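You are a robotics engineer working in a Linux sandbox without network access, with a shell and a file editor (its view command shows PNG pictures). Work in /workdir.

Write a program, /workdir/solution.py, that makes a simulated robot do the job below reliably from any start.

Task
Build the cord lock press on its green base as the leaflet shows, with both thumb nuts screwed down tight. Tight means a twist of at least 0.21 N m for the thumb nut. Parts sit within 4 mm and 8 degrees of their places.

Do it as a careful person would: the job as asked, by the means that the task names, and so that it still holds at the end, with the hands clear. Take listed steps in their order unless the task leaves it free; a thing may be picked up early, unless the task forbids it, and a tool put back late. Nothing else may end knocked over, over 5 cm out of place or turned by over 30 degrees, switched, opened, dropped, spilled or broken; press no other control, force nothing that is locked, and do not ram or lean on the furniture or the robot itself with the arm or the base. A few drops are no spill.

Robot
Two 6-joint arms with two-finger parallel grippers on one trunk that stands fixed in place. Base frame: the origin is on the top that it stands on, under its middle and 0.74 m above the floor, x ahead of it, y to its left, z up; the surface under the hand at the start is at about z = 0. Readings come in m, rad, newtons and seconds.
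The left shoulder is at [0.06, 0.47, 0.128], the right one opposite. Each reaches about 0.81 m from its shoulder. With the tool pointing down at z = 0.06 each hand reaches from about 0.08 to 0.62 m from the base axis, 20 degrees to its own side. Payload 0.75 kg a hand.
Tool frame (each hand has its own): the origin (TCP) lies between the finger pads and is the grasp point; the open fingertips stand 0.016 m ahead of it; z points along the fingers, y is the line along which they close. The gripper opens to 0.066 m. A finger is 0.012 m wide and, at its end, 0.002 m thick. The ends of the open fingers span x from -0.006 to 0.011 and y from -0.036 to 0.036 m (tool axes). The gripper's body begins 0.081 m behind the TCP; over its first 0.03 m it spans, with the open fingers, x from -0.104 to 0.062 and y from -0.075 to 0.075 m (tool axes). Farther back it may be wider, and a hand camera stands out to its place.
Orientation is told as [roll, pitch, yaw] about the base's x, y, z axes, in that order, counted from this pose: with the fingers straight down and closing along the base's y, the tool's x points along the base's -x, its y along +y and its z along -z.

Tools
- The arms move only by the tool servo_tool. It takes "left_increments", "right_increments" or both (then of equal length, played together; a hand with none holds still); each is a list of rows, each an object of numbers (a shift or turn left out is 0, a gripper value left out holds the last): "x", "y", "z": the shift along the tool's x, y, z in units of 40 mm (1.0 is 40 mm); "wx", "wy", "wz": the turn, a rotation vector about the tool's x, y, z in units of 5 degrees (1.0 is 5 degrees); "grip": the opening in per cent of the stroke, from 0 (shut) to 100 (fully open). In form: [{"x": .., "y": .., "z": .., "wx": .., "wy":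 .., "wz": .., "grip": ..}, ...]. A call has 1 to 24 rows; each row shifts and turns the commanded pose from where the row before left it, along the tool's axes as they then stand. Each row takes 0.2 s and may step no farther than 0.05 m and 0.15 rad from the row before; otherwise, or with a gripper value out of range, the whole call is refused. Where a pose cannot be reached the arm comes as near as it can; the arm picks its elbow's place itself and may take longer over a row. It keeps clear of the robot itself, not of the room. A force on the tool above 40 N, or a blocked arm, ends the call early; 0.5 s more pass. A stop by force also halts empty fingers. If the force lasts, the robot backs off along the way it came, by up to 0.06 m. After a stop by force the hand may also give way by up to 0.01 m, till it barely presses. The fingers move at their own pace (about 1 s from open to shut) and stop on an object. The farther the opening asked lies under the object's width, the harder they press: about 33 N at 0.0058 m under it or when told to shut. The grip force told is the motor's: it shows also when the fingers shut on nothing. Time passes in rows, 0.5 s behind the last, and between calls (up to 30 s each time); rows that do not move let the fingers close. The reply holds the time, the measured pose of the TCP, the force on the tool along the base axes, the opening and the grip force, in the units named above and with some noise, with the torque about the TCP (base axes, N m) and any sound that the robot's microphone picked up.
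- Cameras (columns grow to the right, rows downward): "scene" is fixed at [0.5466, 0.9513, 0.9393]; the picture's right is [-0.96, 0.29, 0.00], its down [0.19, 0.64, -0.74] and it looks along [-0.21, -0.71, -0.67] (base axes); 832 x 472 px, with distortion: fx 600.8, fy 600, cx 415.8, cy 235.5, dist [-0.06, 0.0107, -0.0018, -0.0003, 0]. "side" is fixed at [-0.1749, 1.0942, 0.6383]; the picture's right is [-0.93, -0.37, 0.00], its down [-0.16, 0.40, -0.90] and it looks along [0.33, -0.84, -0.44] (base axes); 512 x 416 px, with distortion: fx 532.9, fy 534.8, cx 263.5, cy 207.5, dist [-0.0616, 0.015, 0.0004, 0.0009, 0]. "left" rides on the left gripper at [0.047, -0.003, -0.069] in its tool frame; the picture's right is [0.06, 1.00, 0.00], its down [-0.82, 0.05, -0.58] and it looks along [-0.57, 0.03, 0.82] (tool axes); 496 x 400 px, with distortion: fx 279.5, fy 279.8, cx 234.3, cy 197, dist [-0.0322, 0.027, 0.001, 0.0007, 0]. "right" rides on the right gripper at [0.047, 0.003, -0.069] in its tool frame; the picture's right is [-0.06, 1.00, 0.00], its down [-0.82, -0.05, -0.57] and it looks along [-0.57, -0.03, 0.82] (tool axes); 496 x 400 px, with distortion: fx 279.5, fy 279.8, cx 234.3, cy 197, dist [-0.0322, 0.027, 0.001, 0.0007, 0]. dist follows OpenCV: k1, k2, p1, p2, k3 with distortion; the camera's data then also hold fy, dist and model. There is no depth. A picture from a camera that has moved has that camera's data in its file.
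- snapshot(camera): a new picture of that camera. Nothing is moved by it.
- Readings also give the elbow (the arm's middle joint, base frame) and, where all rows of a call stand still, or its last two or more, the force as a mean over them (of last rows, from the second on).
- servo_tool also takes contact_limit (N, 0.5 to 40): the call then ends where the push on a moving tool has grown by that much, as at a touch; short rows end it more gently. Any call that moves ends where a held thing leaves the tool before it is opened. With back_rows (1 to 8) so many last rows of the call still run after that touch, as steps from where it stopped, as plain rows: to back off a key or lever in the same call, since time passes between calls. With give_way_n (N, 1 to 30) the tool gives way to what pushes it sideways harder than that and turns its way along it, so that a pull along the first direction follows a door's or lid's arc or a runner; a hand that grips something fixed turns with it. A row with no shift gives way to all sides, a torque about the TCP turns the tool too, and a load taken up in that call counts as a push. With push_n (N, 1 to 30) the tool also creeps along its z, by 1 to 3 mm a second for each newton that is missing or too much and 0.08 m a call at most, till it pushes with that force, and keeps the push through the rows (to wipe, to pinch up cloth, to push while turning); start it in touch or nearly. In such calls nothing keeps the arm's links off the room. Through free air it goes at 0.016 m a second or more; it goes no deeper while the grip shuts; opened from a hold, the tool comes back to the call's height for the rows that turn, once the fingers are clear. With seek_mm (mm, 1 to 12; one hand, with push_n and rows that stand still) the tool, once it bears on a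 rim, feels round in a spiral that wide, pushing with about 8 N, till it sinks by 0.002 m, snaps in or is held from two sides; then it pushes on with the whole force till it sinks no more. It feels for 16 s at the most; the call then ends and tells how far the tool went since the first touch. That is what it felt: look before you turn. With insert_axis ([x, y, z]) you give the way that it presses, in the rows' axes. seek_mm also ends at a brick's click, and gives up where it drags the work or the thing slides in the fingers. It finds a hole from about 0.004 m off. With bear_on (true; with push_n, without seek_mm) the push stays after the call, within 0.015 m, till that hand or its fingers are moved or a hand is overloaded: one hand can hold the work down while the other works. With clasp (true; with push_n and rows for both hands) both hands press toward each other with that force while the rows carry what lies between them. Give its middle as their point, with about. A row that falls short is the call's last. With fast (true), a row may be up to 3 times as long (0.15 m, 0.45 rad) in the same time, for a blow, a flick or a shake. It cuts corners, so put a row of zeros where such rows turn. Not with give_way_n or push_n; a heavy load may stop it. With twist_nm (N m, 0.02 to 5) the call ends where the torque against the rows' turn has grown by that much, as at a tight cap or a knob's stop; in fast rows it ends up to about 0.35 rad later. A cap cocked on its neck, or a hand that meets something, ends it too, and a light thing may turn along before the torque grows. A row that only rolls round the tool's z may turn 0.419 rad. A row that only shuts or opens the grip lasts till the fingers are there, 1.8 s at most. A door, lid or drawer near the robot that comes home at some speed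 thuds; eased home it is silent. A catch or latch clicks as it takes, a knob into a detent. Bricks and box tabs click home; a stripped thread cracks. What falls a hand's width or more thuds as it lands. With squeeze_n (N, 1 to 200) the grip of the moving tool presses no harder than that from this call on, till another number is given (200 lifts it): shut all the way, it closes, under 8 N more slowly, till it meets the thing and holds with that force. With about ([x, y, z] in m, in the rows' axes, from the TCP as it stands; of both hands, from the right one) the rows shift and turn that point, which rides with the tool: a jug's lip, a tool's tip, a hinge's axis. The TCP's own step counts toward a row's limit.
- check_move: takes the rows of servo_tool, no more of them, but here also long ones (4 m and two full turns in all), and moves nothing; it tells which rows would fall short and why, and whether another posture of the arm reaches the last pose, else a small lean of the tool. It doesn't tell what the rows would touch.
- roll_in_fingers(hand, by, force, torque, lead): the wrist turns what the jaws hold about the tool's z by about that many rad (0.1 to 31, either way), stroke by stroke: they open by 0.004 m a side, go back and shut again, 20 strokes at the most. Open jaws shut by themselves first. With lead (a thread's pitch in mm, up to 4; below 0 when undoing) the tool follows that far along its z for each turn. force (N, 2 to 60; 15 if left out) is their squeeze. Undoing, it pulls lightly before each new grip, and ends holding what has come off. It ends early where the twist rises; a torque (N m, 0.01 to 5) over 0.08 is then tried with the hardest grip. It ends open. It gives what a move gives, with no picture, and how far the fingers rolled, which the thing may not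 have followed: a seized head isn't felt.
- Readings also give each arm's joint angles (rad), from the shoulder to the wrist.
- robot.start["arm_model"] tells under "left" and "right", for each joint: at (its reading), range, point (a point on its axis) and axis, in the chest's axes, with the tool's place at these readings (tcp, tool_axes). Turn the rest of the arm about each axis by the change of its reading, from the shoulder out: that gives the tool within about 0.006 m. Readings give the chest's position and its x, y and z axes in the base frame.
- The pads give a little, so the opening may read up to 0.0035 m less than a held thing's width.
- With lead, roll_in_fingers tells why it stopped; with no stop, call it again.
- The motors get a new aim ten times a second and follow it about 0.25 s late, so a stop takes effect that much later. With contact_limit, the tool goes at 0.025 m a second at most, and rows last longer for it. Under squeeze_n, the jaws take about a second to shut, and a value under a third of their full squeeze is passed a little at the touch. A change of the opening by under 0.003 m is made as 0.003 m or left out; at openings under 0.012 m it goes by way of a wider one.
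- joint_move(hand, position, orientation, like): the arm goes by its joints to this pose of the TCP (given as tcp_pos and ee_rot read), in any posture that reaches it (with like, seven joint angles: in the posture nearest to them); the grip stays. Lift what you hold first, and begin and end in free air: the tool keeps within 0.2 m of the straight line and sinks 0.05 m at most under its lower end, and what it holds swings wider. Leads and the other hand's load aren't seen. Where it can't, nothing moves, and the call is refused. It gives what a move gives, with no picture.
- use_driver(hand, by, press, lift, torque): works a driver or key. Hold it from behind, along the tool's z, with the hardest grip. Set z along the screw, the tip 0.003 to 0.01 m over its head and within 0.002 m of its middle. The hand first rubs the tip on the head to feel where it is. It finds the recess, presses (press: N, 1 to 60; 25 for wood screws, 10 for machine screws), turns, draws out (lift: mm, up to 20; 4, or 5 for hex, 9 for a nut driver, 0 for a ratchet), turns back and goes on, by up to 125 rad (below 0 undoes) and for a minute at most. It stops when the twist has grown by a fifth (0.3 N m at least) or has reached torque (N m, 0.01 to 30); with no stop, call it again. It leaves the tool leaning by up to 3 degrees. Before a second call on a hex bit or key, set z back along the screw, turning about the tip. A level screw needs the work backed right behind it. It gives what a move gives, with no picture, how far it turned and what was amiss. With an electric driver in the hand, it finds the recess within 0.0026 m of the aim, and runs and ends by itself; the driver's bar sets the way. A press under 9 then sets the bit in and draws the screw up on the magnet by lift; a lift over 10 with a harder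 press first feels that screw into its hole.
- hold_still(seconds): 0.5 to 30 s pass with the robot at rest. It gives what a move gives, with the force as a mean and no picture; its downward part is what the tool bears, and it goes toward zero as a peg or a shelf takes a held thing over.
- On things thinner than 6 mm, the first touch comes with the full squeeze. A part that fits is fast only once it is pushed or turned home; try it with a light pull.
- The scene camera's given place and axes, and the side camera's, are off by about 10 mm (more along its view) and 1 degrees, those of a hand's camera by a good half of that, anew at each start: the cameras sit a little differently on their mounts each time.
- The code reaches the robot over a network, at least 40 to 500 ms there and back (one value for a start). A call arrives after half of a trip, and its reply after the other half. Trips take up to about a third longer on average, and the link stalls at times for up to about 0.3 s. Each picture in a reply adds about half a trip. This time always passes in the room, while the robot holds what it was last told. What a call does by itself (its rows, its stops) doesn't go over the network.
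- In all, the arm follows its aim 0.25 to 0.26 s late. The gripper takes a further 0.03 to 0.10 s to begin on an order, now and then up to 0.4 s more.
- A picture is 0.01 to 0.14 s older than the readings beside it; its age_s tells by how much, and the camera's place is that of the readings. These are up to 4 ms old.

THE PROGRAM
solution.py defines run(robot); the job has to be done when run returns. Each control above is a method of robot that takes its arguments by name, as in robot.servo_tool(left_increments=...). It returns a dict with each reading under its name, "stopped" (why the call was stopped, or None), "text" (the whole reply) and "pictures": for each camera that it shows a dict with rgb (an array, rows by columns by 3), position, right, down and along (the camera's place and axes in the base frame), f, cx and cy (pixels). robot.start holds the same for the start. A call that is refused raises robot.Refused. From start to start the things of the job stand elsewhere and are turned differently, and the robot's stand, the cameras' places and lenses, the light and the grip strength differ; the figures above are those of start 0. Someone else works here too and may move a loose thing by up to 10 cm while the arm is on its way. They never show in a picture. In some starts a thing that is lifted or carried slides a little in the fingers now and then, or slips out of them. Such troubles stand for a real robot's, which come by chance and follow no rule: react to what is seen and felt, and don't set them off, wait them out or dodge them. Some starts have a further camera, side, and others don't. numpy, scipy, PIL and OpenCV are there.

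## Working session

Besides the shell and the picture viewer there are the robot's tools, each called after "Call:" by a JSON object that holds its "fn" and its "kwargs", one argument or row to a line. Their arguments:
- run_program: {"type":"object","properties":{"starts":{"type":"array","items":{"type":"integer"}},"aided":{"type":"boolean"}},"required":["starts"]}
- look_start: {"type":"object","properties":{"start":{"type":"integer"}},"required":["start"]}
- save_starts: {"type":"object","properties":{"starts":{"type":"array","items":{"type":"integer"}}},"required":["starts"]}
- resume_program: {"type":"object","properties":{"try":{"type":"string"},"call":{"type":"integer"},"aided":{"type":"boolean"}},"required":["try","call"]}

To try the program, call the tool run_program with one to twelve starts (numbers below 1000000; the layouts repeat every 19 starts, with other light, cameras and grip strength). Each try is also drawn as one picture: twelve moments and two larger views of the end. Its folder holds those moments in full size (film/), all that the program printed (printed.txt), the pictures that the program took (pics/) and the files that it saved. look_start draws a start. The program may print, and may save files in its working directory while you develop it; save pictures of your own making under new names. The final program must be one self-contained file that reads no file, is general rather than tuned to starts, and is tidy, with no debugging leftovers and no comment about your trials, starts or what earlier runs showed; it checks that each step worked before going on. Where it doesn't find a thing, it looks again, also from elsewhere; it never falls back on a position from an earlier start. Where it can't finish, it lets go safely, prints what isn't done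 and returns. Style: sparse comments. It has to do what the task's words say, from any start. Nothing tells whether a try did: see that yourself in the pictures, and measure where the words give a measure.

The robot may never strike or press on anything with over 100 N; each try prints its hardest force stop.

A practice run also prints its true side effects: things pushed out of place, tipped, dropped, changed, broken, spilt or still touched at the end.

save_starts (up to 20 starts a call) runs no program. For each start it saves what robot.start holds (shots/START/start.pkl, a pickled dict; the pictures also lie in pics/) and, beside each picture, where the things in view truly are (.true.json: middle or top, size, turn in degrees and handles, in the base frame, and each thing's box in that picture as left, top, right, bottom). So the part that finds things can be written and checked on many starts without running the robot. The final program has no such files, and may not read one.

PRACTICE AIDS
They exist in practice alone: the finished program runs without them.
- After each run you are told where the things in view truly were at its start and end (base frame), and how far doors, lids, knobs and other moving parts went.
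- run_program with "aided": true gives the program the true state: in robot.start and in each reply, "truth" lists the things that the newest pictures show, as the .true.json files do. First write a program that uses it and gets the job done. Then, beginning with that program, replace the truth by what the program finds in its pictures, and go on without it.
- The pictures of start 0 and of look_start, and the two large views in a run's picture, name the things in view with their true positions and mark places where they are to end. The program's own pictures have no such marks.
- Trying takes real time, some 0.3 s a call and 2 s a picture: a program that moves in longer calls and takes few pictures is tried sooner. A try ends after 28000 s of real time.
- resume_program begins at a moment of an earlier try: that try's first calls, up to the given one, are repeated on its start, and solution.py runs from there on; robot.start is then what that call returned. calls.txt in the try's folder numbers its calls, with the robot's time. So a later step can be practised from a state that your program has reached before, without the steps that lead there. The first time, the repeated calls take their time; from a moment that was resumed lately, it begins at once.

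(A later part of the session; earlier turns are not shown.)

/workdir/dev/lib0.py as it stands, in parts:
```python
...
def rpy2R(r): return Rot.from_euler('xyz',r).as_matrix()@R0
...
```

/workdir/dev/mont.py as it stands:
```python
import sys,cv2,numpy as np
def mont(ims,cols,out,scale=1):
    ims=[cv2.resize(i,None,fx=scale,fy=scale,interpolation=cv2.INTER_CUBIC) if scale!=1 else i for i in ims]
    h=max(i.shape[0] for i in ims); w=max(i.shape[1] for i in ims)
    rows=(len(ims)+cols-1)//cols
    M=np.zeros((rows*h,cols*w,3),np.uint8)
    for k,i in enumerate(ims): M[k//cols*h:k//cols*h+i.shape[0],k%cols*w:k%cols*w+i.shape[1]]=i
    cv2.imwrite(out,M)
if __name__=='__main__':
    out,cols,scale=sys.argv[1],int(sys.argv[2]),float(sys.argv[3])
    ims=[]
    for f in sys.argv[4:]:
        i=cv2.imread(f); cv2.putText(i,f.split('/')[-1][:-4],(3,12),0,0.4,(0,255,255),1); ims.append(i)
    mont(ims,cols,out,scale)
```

View /workdir/dev/v.png

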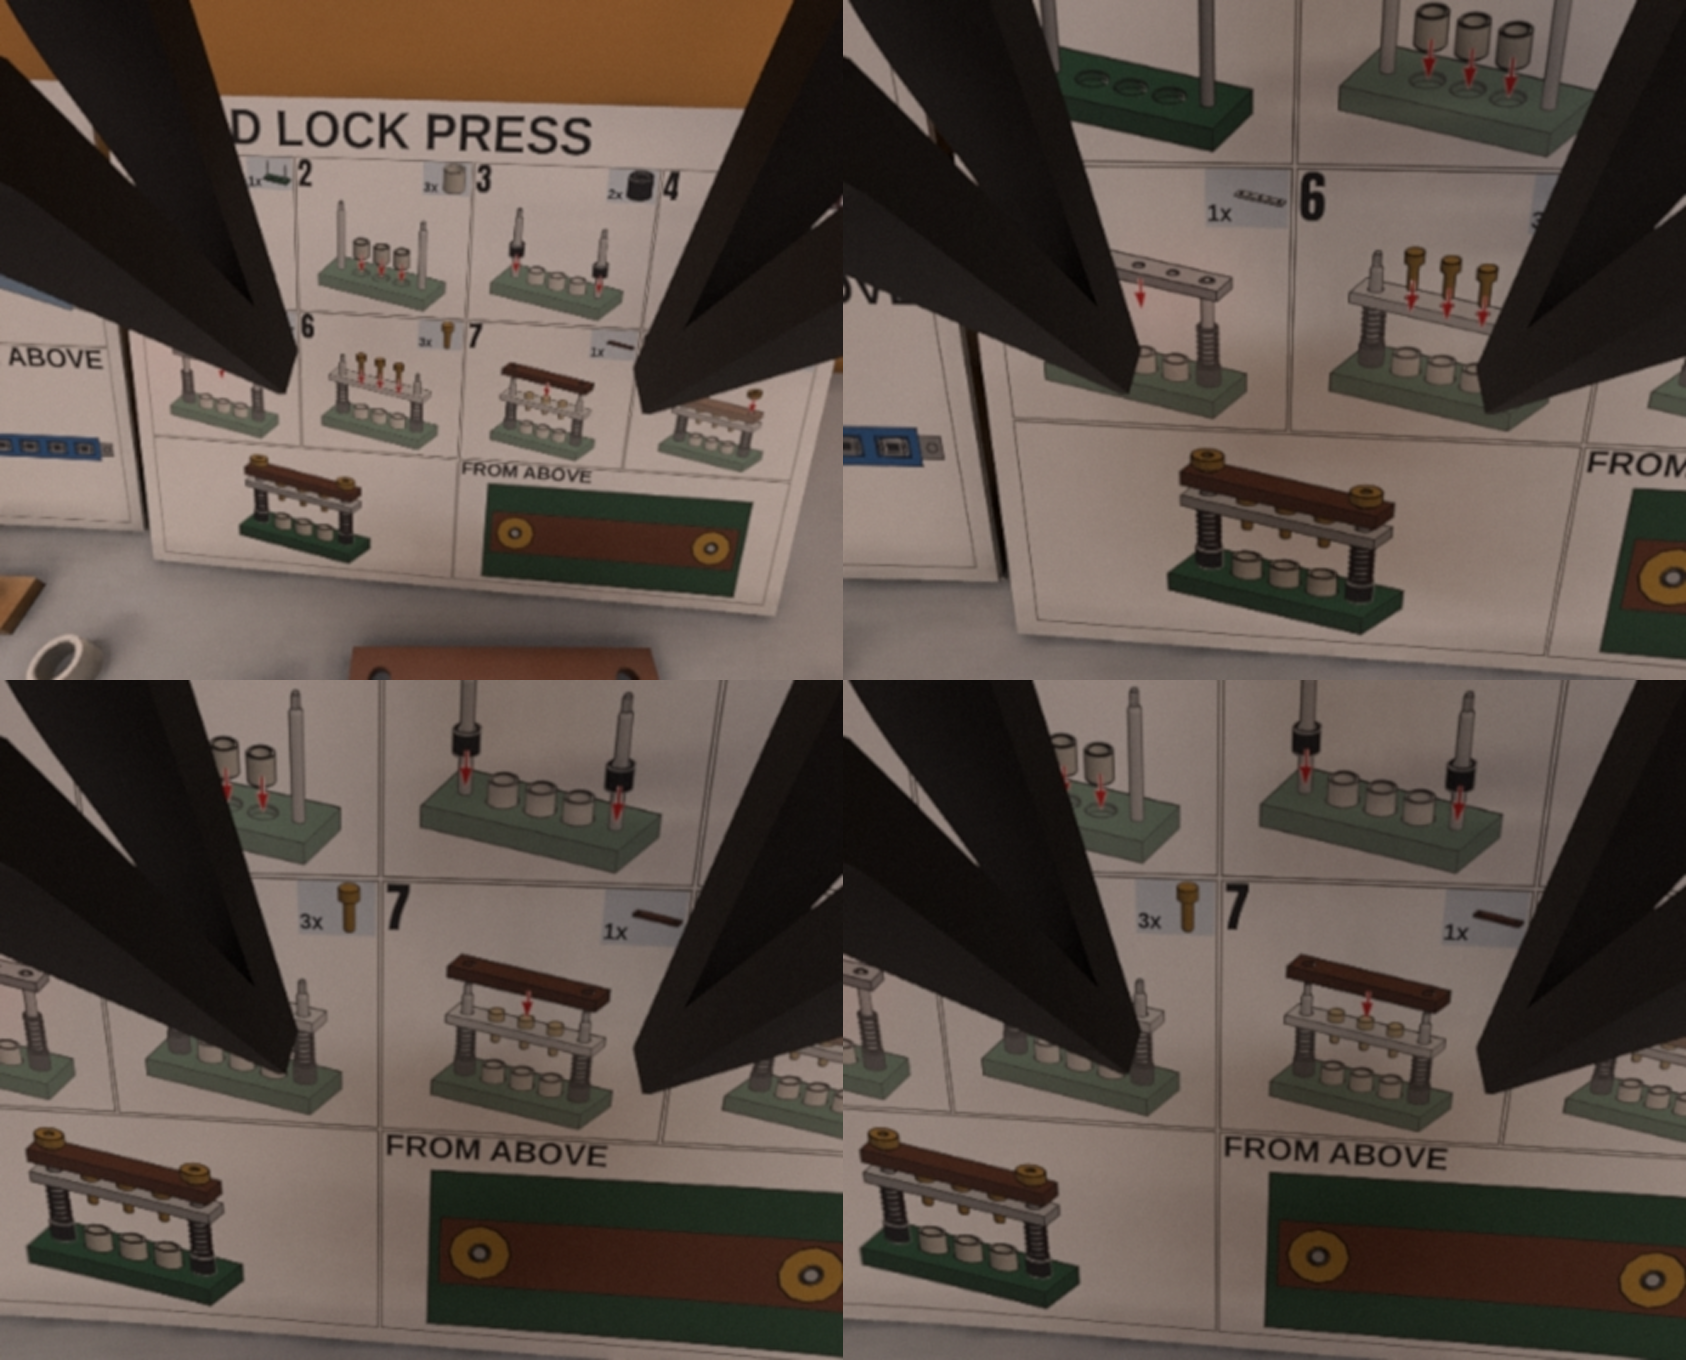

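View /workdir/dev/v2.png

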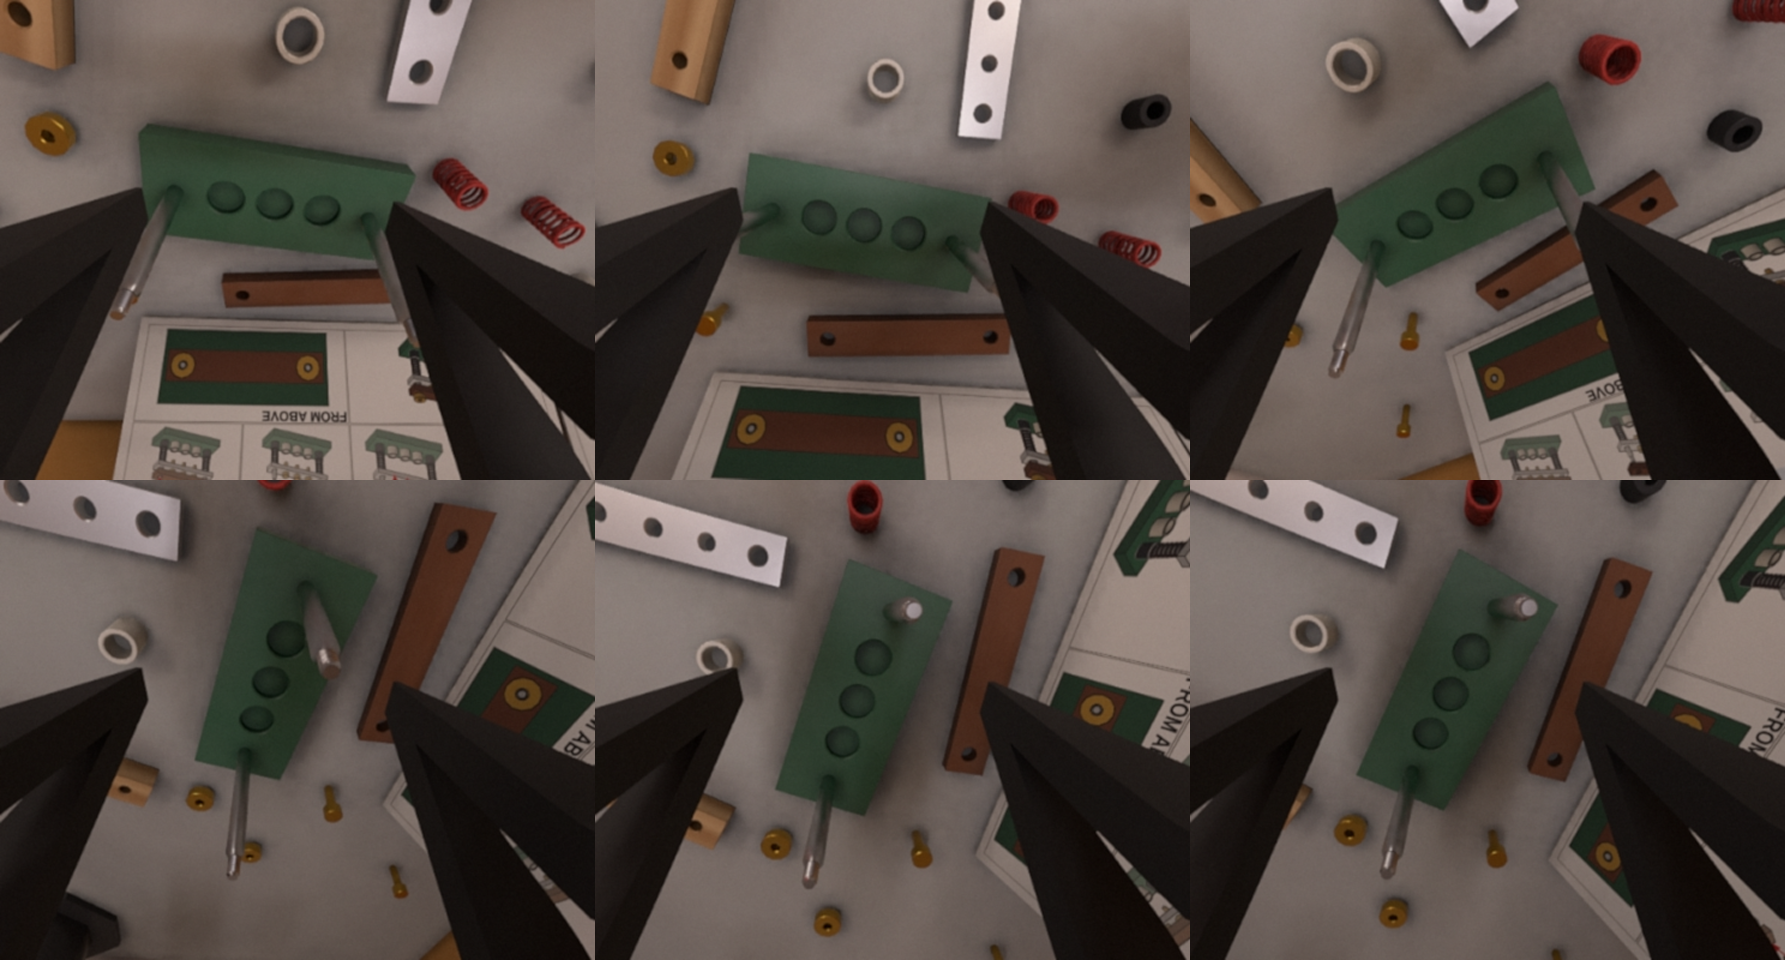

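```bash
cd /workdir; python3 - <<'E'
import pickle,cv2,sys
sys.path.insert(0,'/workdir/dev')
from mont import mont
d=pickle.load(open('/workdir/runs/003_start0/rec.pkl','rb'))
S=[s['pic']['rgb'][:,:,::-1].copy() for s in d['shots']]
mont([S[i] for i in (10,12,13,14,15,16,17,18,19,22,24,26)],4,'/workdir/dev/v.png',1)
for i,s in enumerate(d['shots']): 
  if i>=21: print(i,s['tag'],s['state']['right_width'],s['pic']['position'],s['pic']['age_s'])
E
```

```text
21  0.066 [0.5466 0.9513 0.9393] 0.098
22 grip 0.066 [ 0.2057 -0.1429  0.2469] 0.116
23 grip 0.0461 [ 0.2062 -0.1429  0.2493] 0.126
24 grip 0.026 [ 0.2063 -0.1428  0.2495] 0.104
25 grip 0.0129 [ 0.2064 -0.1429  0.2495] 0.118
26 grip 0.0 [ 0.2065 -0.1428  0.2497] 0.116
```

View /workdir/dev/v.png

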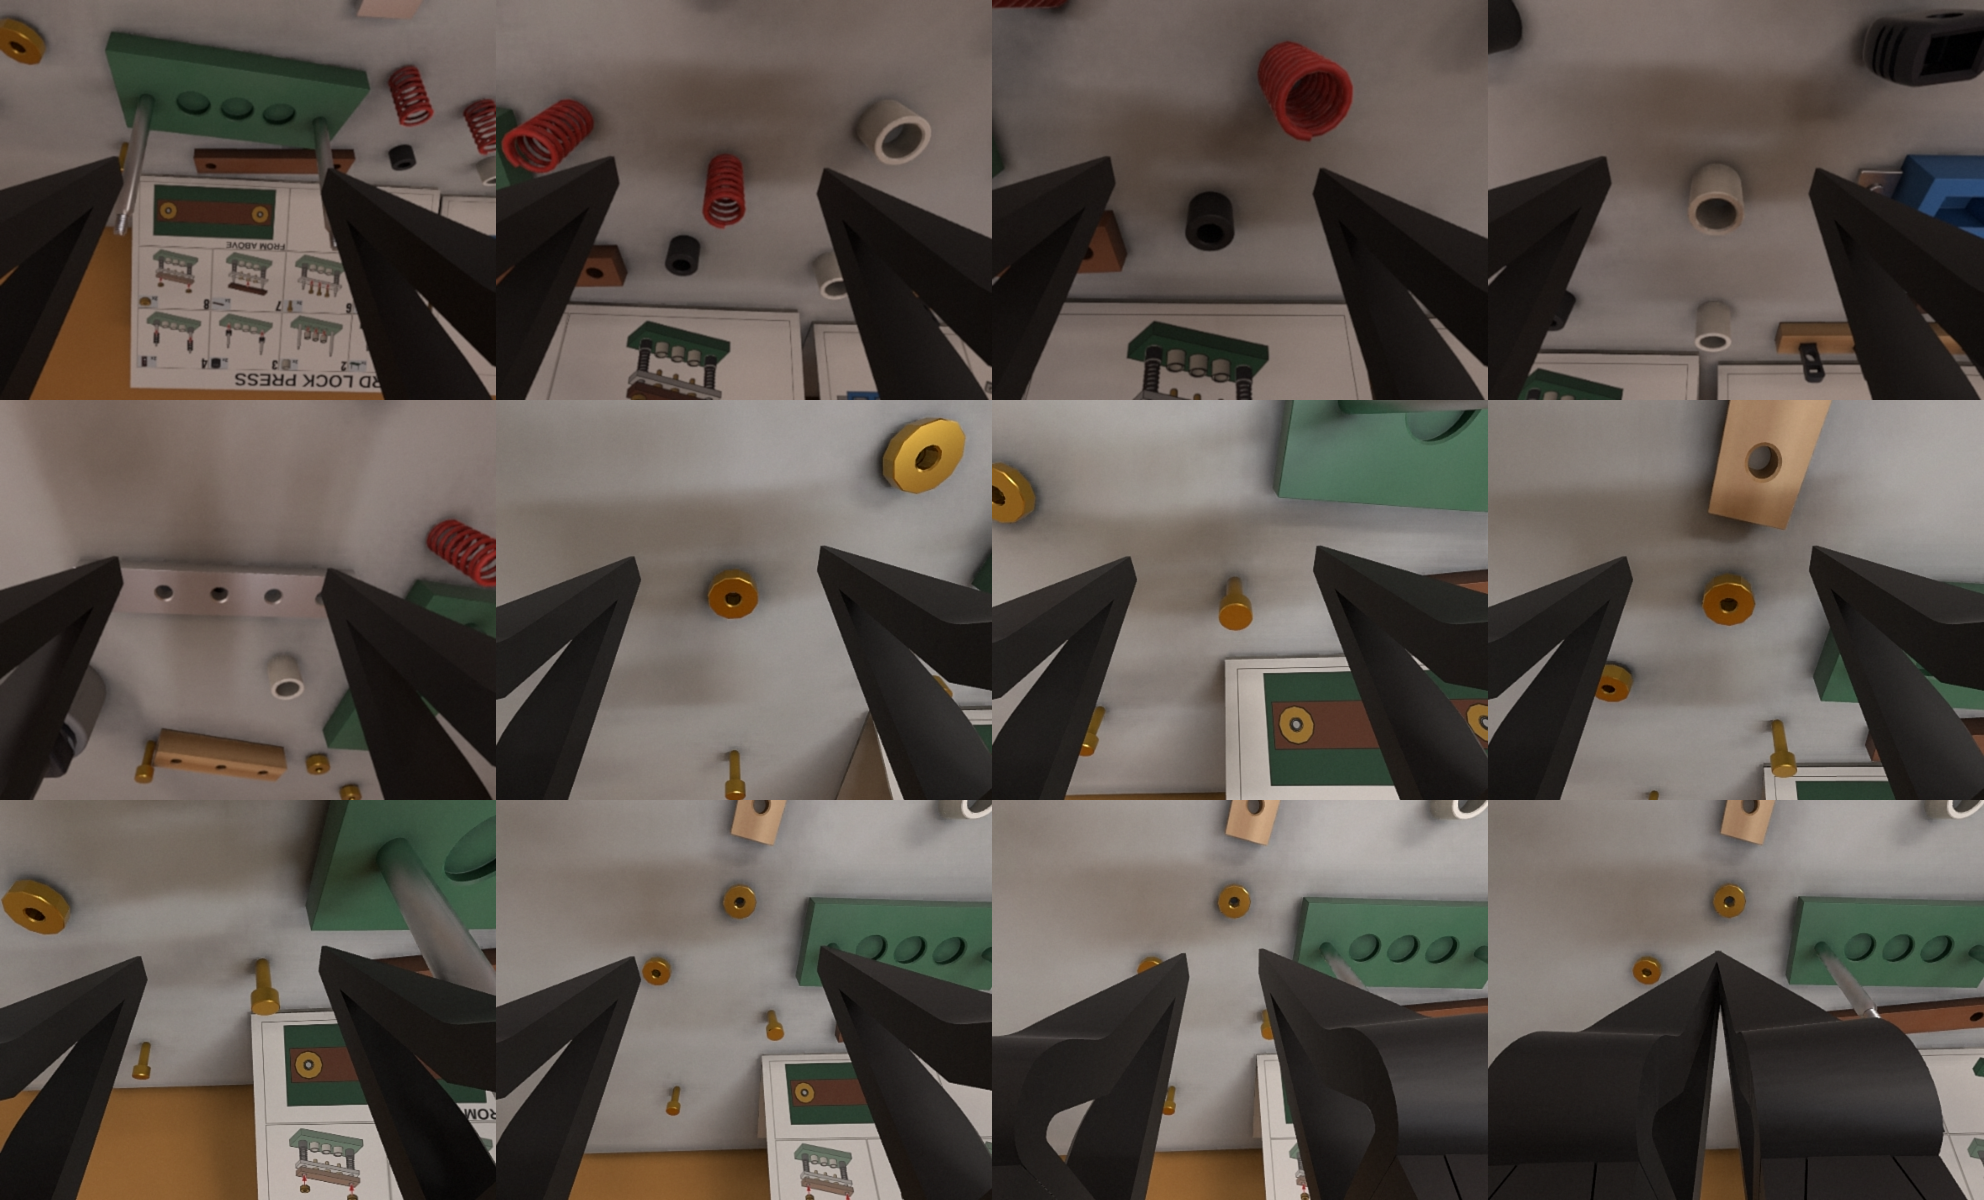

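View /workdir/runs/003_start0/film.png

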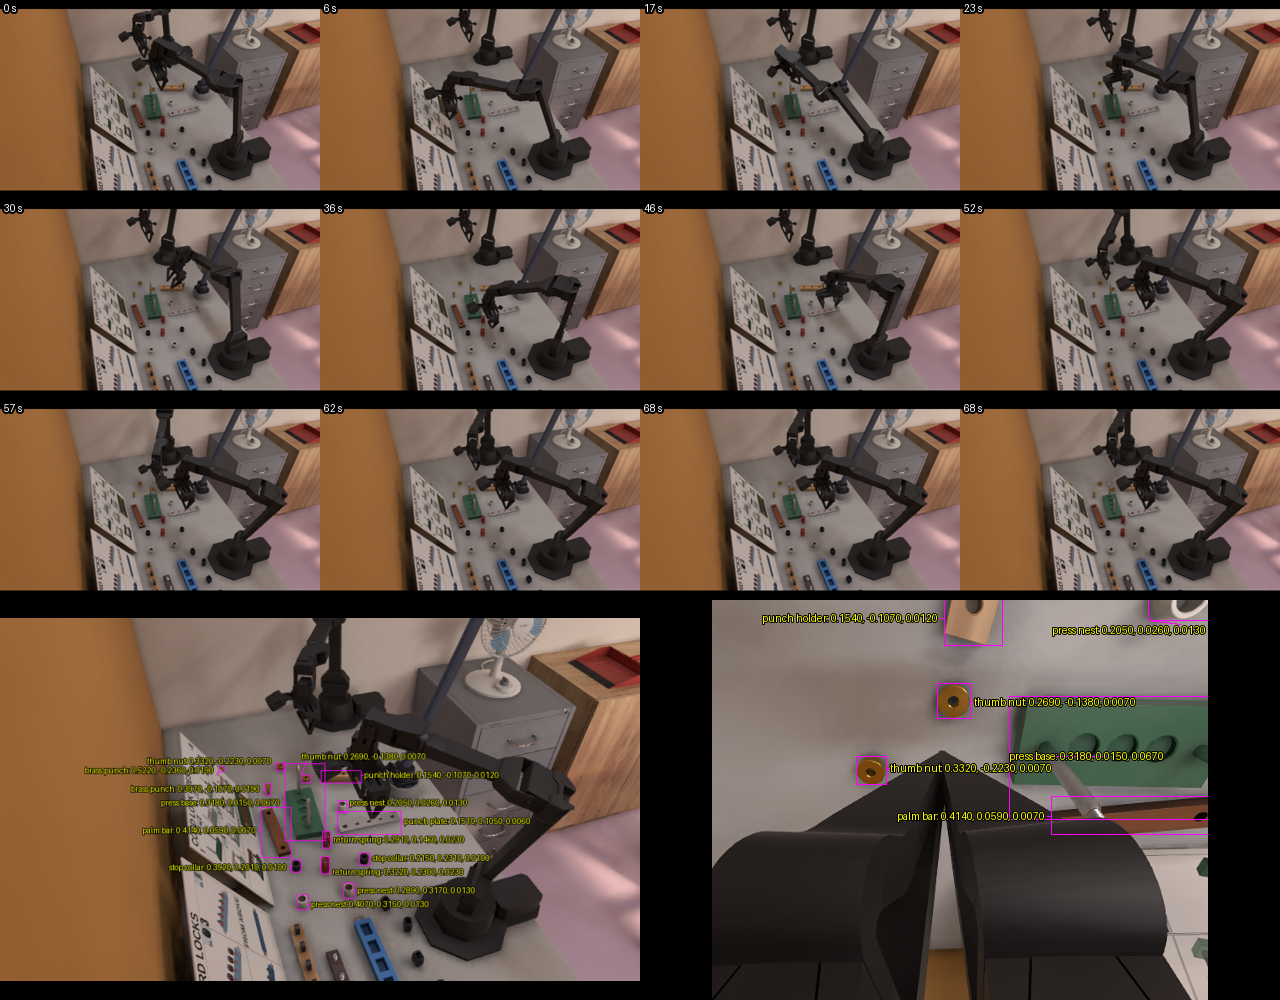

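```bash
cd /workdir; python3 - <<'E'
import pickle,cv2,sys,numpy as np
sys.path.insert(0,'/workdir/dev')
from mont import mont
d=pickle.load(open('/workdir/runs/003_start0/rec.pkl','rb'))
S=[s['pic']['rgb'][:,:,::-1].copy() for s in d['shots']]
def crop(i,u,v,h=60):
    a=cv2.copyMakeBorder(S[i],h,h,h,h,0)[v:v+2*h,u:u+2*h]
    return cv2.resize((255*(a/255.)**0.7).astype(np.uint8),(420,420),interpolation=cv2.INTER_CUBIC)
mont([crop(10,124,215,30),crop(13,312,90),crop(13,218,220,40),crop(12,400,130,45),crop(16,428,55),crop(16,237,195,35),crop(19,265,185,35),crop(19,35,108,40),crop(26,380,195,35),crop(22,395,148,50),crop(7,275,150,30),crop(15,220,193,70)],4,'/workdir/dev/v.png',1)
E
```

```text
(no output)
```

View /workdir/dev/v.png

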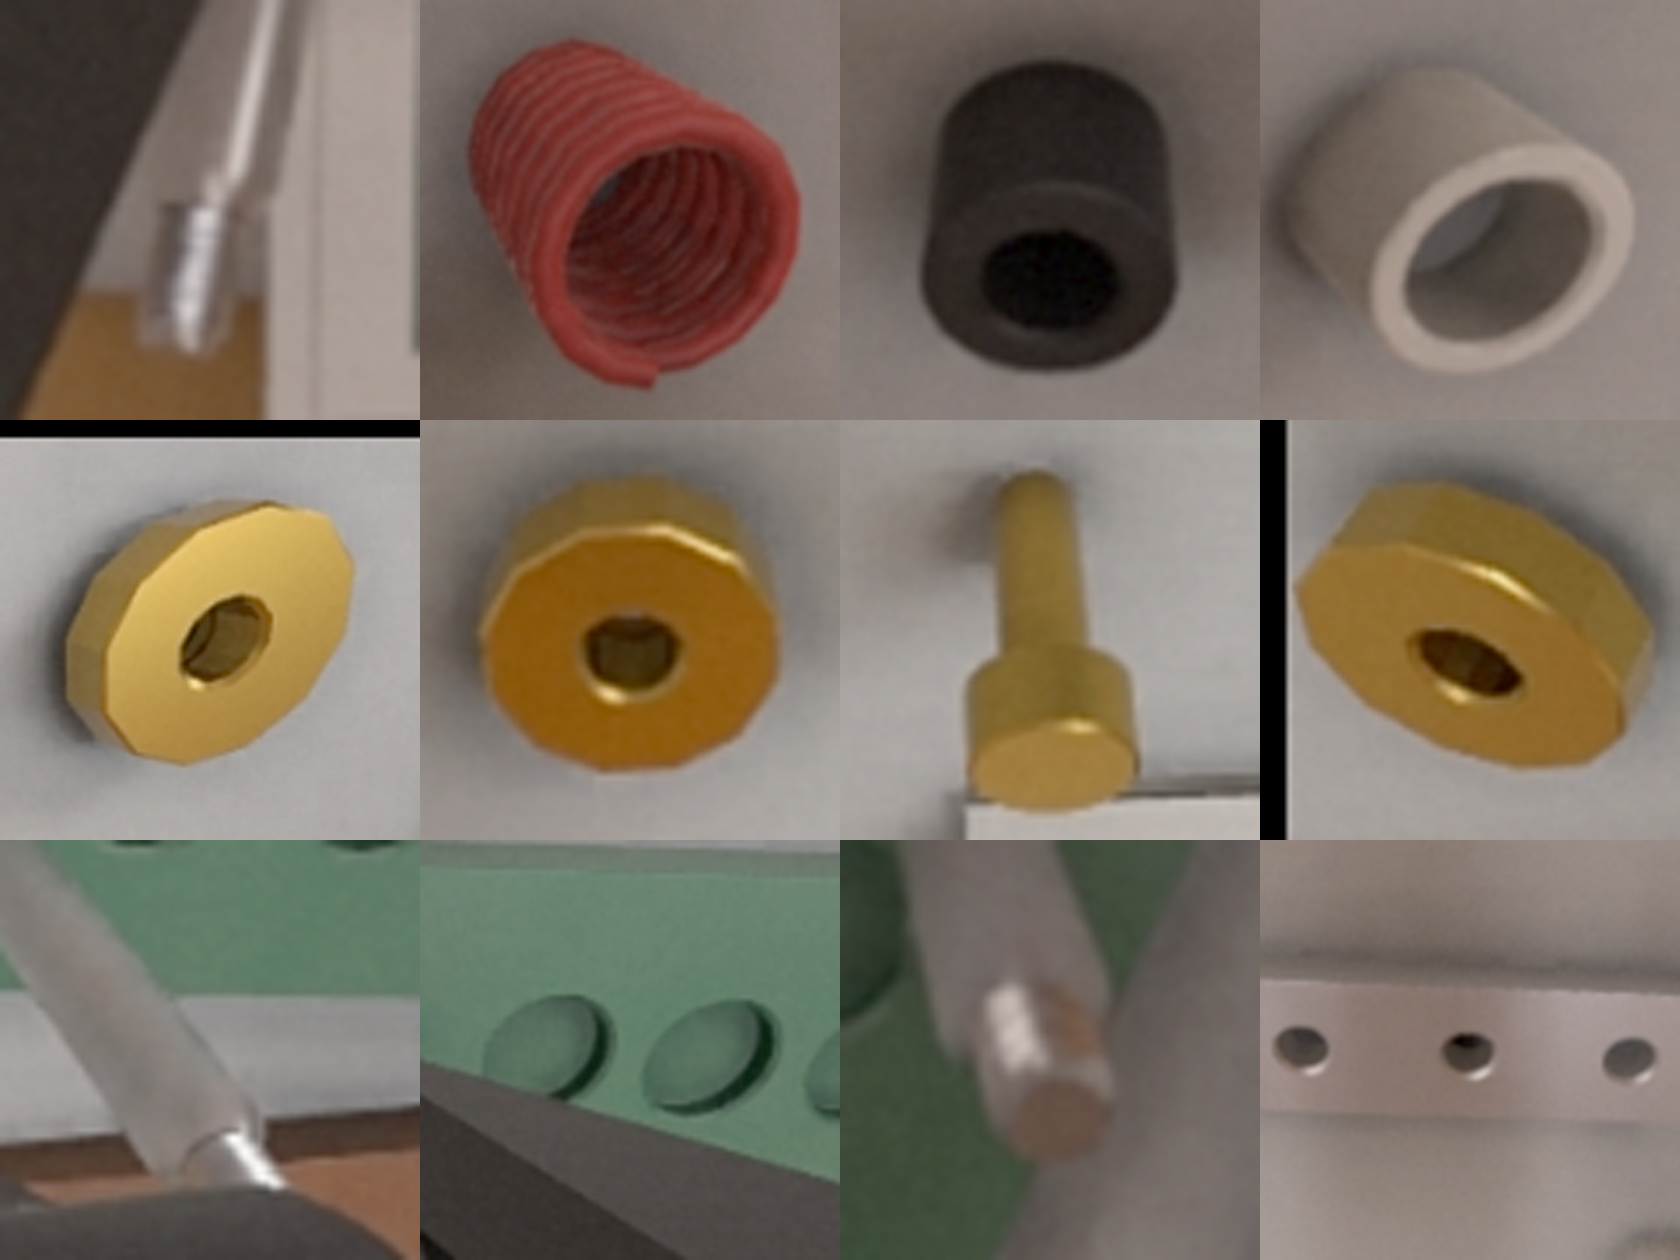

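```bash
cd /workdir; python3 - <<'E'
import pickle,cv2,sys,numpy as np
sys.path.insert(0,'/workdir/dev')
from mont import mont
d=pickle.load(open('/workdir/runs/003_start0/rec.pkl','rb'))
S=[s['pic']['rgb'][:,:,::-1].copy() for s in d['shots']]
def g(i):
    a=S[i][120:]
    a=cv2.resize((255*np.clip(a/160.,0,1)**0.6).astype(np.uint8),None,fx=2,fy=2,interpolation=cv2.INTER_CUBIC)
    for u in range(0,496,50): cv2.putText(a,str(u),(u*2,12),0,0.4,(0,0,255),1); cv2.line(a,(u*2,0),(u*2,6),(0,0,255))
    for v in range(150,400,50): cv2.putText(a,str(v),(0,(v-120)*2),0,0.4,(0,0,255),1)
    return a
mont([g(16),g(23),g(24),g(25)],2,'/workdir/dev/v.png',0.9)
E
```

```text
(no output)
```

View /workdir/dev/v.png

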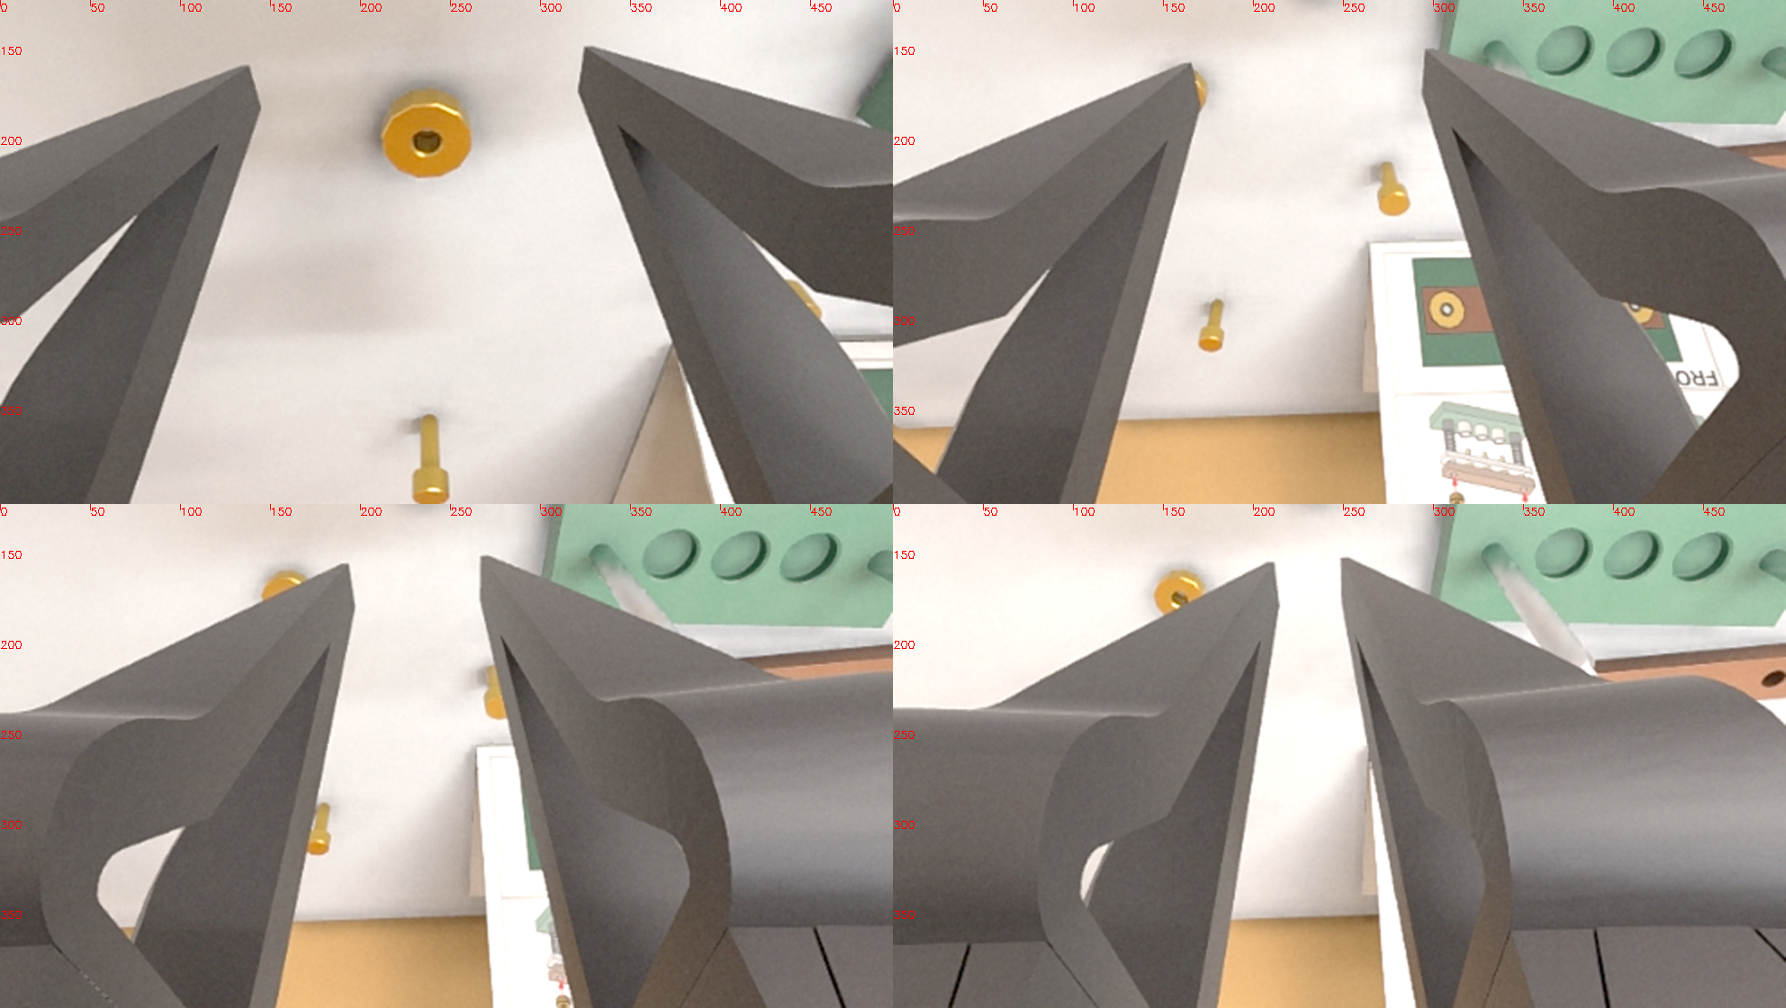

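```bash
cd /workdir; cat > dev/fing0.py <<'E'
import pickle,cv2,sys,numpy as np
sys.path.insert(0,'/workdir/dev')
from lib0 import *
np.set_printoptions(precision=4,suppress=True,linewidth=150)
def mount(state,pic,h):
    R=rpy2R(state[h+'_ee_rot']); p=np.array(state[h+'_tcp_pos'])
    Rc=np.array([pic['right'],pic['down'],pic['along']]).T
    return R.T@(pic['position']-p),R.T@Rc
for s in range(6):
    st=pickle.load(open(f'/workdir/shots/{s}/start.pkl','rb'))
    for h in('left','right'):
        pic=st['pictures'][h]
        p,R=mount(st,pic,h); print(s,h,p,R.T.ravel(),pic['f'],pic['fy'],pic['cx'],pic['cy'],pic['dist'],st[h+'_width'])
d=pickle.load(open('/workdir/runs/003_start0/rec.pkl','rb'))
sh=d['shots'][16]; pic=sh['pic']; p,R=mount(sh['state'],pic,'right')
K=np.array([[pic['f'],0,pic['cx']],[0,pic['fy'],pic['cy']],[0,0,1]])
def ray(u,v):
    x=cv2.undistortPoints(np.array([[[u,v]]],float),K,pic['dist'])[0,0]; return R@np.array([*x,1])
def tri(a,b,w):
    ra,rb=ray(*a),ray(*b)
    A=np.stack([ra,-rb],1); t=np.linalg.lstsq(A,[0,-w,0],rcond=None)[0]
    return p+ra*t[0],p+rb*t[1]
f=1/1.8
def P(x,y,k): return ((x-893*(k%2))*f,(y-504*(k//2))*f+120)
print('tip near',tri(P(248,66,0),P(585,47,0),0.066), tri(P(1191,64,1),P(1427,49,1),0.0461),tri(P(348,564,2),P(481,556,2),0.026))
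print('tip far',tri(P(260,106,0),P(579,91,0),0.066), tri(P(1201,106,1),P(1422,93,1),0.0461),tri(P(354,607,2),P(481,600,2),0.026))
print('apex',tri(P(219,144,0),P(618,122,0),0.066),tri(P(1167,141,1),P(1451,126,1),0.0461))
print('knee',tri(P(205,717,2),P(600,701,2),0.026))
for x,y in [(600,701),(650,698),(700,750),(731,870),(728,930),(690,1007),(592,1007),(540,800),(481,600),(481,556)]:
    r=ray(*P(x,y,2)); print((x,y),p+r*(0.013-p[1])/r[1])
# outer knee
print('outer',tri(P(30,711,2),P(985,708,3),-0.0065),tri(P(1593,677,3),P(783,678,2),0.0065))
E
python3 dev/fing0.py
```

```text
0 left [ 0.0476 -0.003  -0.069 ] [ 0.0603  0.9982  0.0003 -0.8168  0.0496 -0.5748 -0.5737  0.0344  0.8183] 279.5 279.8 234.3 197.0 [-0.0322  0.027   0.001   0.0007  0.    ] 0.066
0 right [ 0.0467  0.0025 -0.069 ] [-0.0588  0.9983  0.0001 -0.8178 -0.0481 -0.5735 -0.5725 -0.0338  0.8192] 279.5 279.8 234.3 197.0 [-0.0322  0.027   0.001   0.0007  0.    ] 0.066
1 left [ 0.0467 -0.0025 -0.0688] [ 0.0593  0.9982 -0.0013 -0.8175  0.0478 -0.574  -0.573   0.0351  0.8188] 279.5 279.8 234.3 197.0 [-0.0322  0.027   0.001   0.0007  0.    ] 0.066
1 right [ 0.0475  0.0026 -0.0687] [-0.0608  0.9981 -0.0016 -0.8161 -0.0507 -0.5757 -0.5747 -0.0336  0.8177] 279.5 279.8 234.3 197.0 [-0.0322  0.027   0.001   0.0007  0.    ] 0.066
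2 left [ 0.0467 -0.0027 -0.069 ] [ 0.0595  0.9983 -0.0007 -0.8162  0.0484 -0.5757 -0.5747  0.0348  0.8176] 279.5 279.8 234.3 197.0 [-0.0322  0.027   0.001   0.0007  0.    ] 0.066
2 right [ 0.047   0.003  -0.0687] [-0.0591  0.9983 -0.0003 -0.817  -0.0485 -0.5746 -0.5737 -0.0338  0.8184] 279.5 279.8 234.3 197.0 [-0.0322  0.027   0.001   0.0007  0.    ] 0.066
3 left [ 0.0469 -0.0027 -0.0685] [ 0.0586  0.9982  0.0008 -0.8169  0.0484 -0.5747 -0.5737  0.0332  0.8184] 279.5 279.8 234.3 197.0 [-0.0322  0.027   0.001   0.0007  0.    ] 0.066
3 right [ 0.0473  0.0027 -0.069 ] [-0.0604  0.9982  0.0004 -0.8173 -0.0492 -0.574  -0.573  -0.0351  0.8187] 279.5 279.8 234.3 197.0 [-0.0322  0.027   0.001   0.0007  0.    ] 0.066
4 left [ 0.0464 -0.0029 -0.0688] [ 0.0601  0.9982  0.0002 -0.8163  0.0492 -0.5754 -0.5744  0.0345  0.8178] 279.5 279.8 234.3 197.0 [-0.0322  0.027   0.001   0.0007  0.    ] 0.066
4 right [ 0.0473  0.0035 -0.069 ] [-0.0601  0.9983  0.0007 -0.8163 -0.0487 -0.5756 -0.5745 -0.0351  0.8178] 279.5 279.8 234.3 197.0 [-0.0322  0.027   0.001   0.0007  0.    ] 0.066
5 left [ 0.0472 -0.0031 -0.0689] [ 0.0597  0.9983  0.0011 -0.8168  0.0495 -0.5747 -0.5738  0.0335  0.8184] 279.5 279.8 234.3 197.0 [-0.0322  0.027   0.001   0.0007  0.    ] 0.066
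5 right [ 0.0464  0.0026 -0.069 ] [-0.0598  0.9981  0.0004 -0.8166 -0.0488 -0.5752 -0.5741 -0.0348  0.818 ] 279.5 279.8 234.3 197.0 [-0.0322  0.027   0.001   0.0007  0.    ] 0.066
tip near (array([ 0.0041, -0.0346,  0.0207]), array([0.0041, 0.0314, 0.0207])) (array([ 0.004 , -0.0245,  0.0205]), array([0.0043, 0.0216, 0.0206])) (array([ 0.0041, -0.0146,  0.0208]), array([0.0042, 0.0114, 0.0208]))
tip far (array([-0.0054, -0.0345,  0.021 ]), array([-0.0057,  0.0315,  0.0208])) (array([-0.0063, -0.0247,  0.0215]), array([-0.0061,  0.0214,  0.0217])) (array([-0.0053, -0.0146,  0.02  ]), array([-0.0052,  0.0114,  0.02  ]))
apex (array([ 0.0003, -0.0344, -0.0005]), array([ 0.0006,  0.0316, -0.0003])) (array([ 0.0011, -0.0246, -0.0016]), array([ 0.0012,  0.0215, -0.0016]))
knee (array([ 0.0248, -0.0134, -0.0442]), array([ 0.0247,  0.0126, -0.0443]))
(600, 701) [ 0.0237  0.013  -0.0432]
(650, 698) [ 0.0293  0.013  -0.0493]
(700, 750) [ 0.0307  0.013  -0.0541]
(731, 870) [ 0.0284  0.013  -0.0581]
(728, 930) [ 0.0261  0.013  -0.0591]
(690, 1007) [ 0.0196  0.013  -0.0594]
(592, 1007) [ 0.0001  0.013  -0.0528]
(540, 800) [-0.0012  0.013  -0.0321]
(481, 600) [-0.0146  0.013   0.036 ]
(481, 556) [-0.0035  0.013   0.0367]
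outer (array([ 0.0793,  0.0442, -0.1062]), array([ 0.0793,  0.0377, -0.1062])) (array([ 0.0206,  0.023 , -0.0376]), array([ 0.0203,  0.0295, -0.0378]))
```

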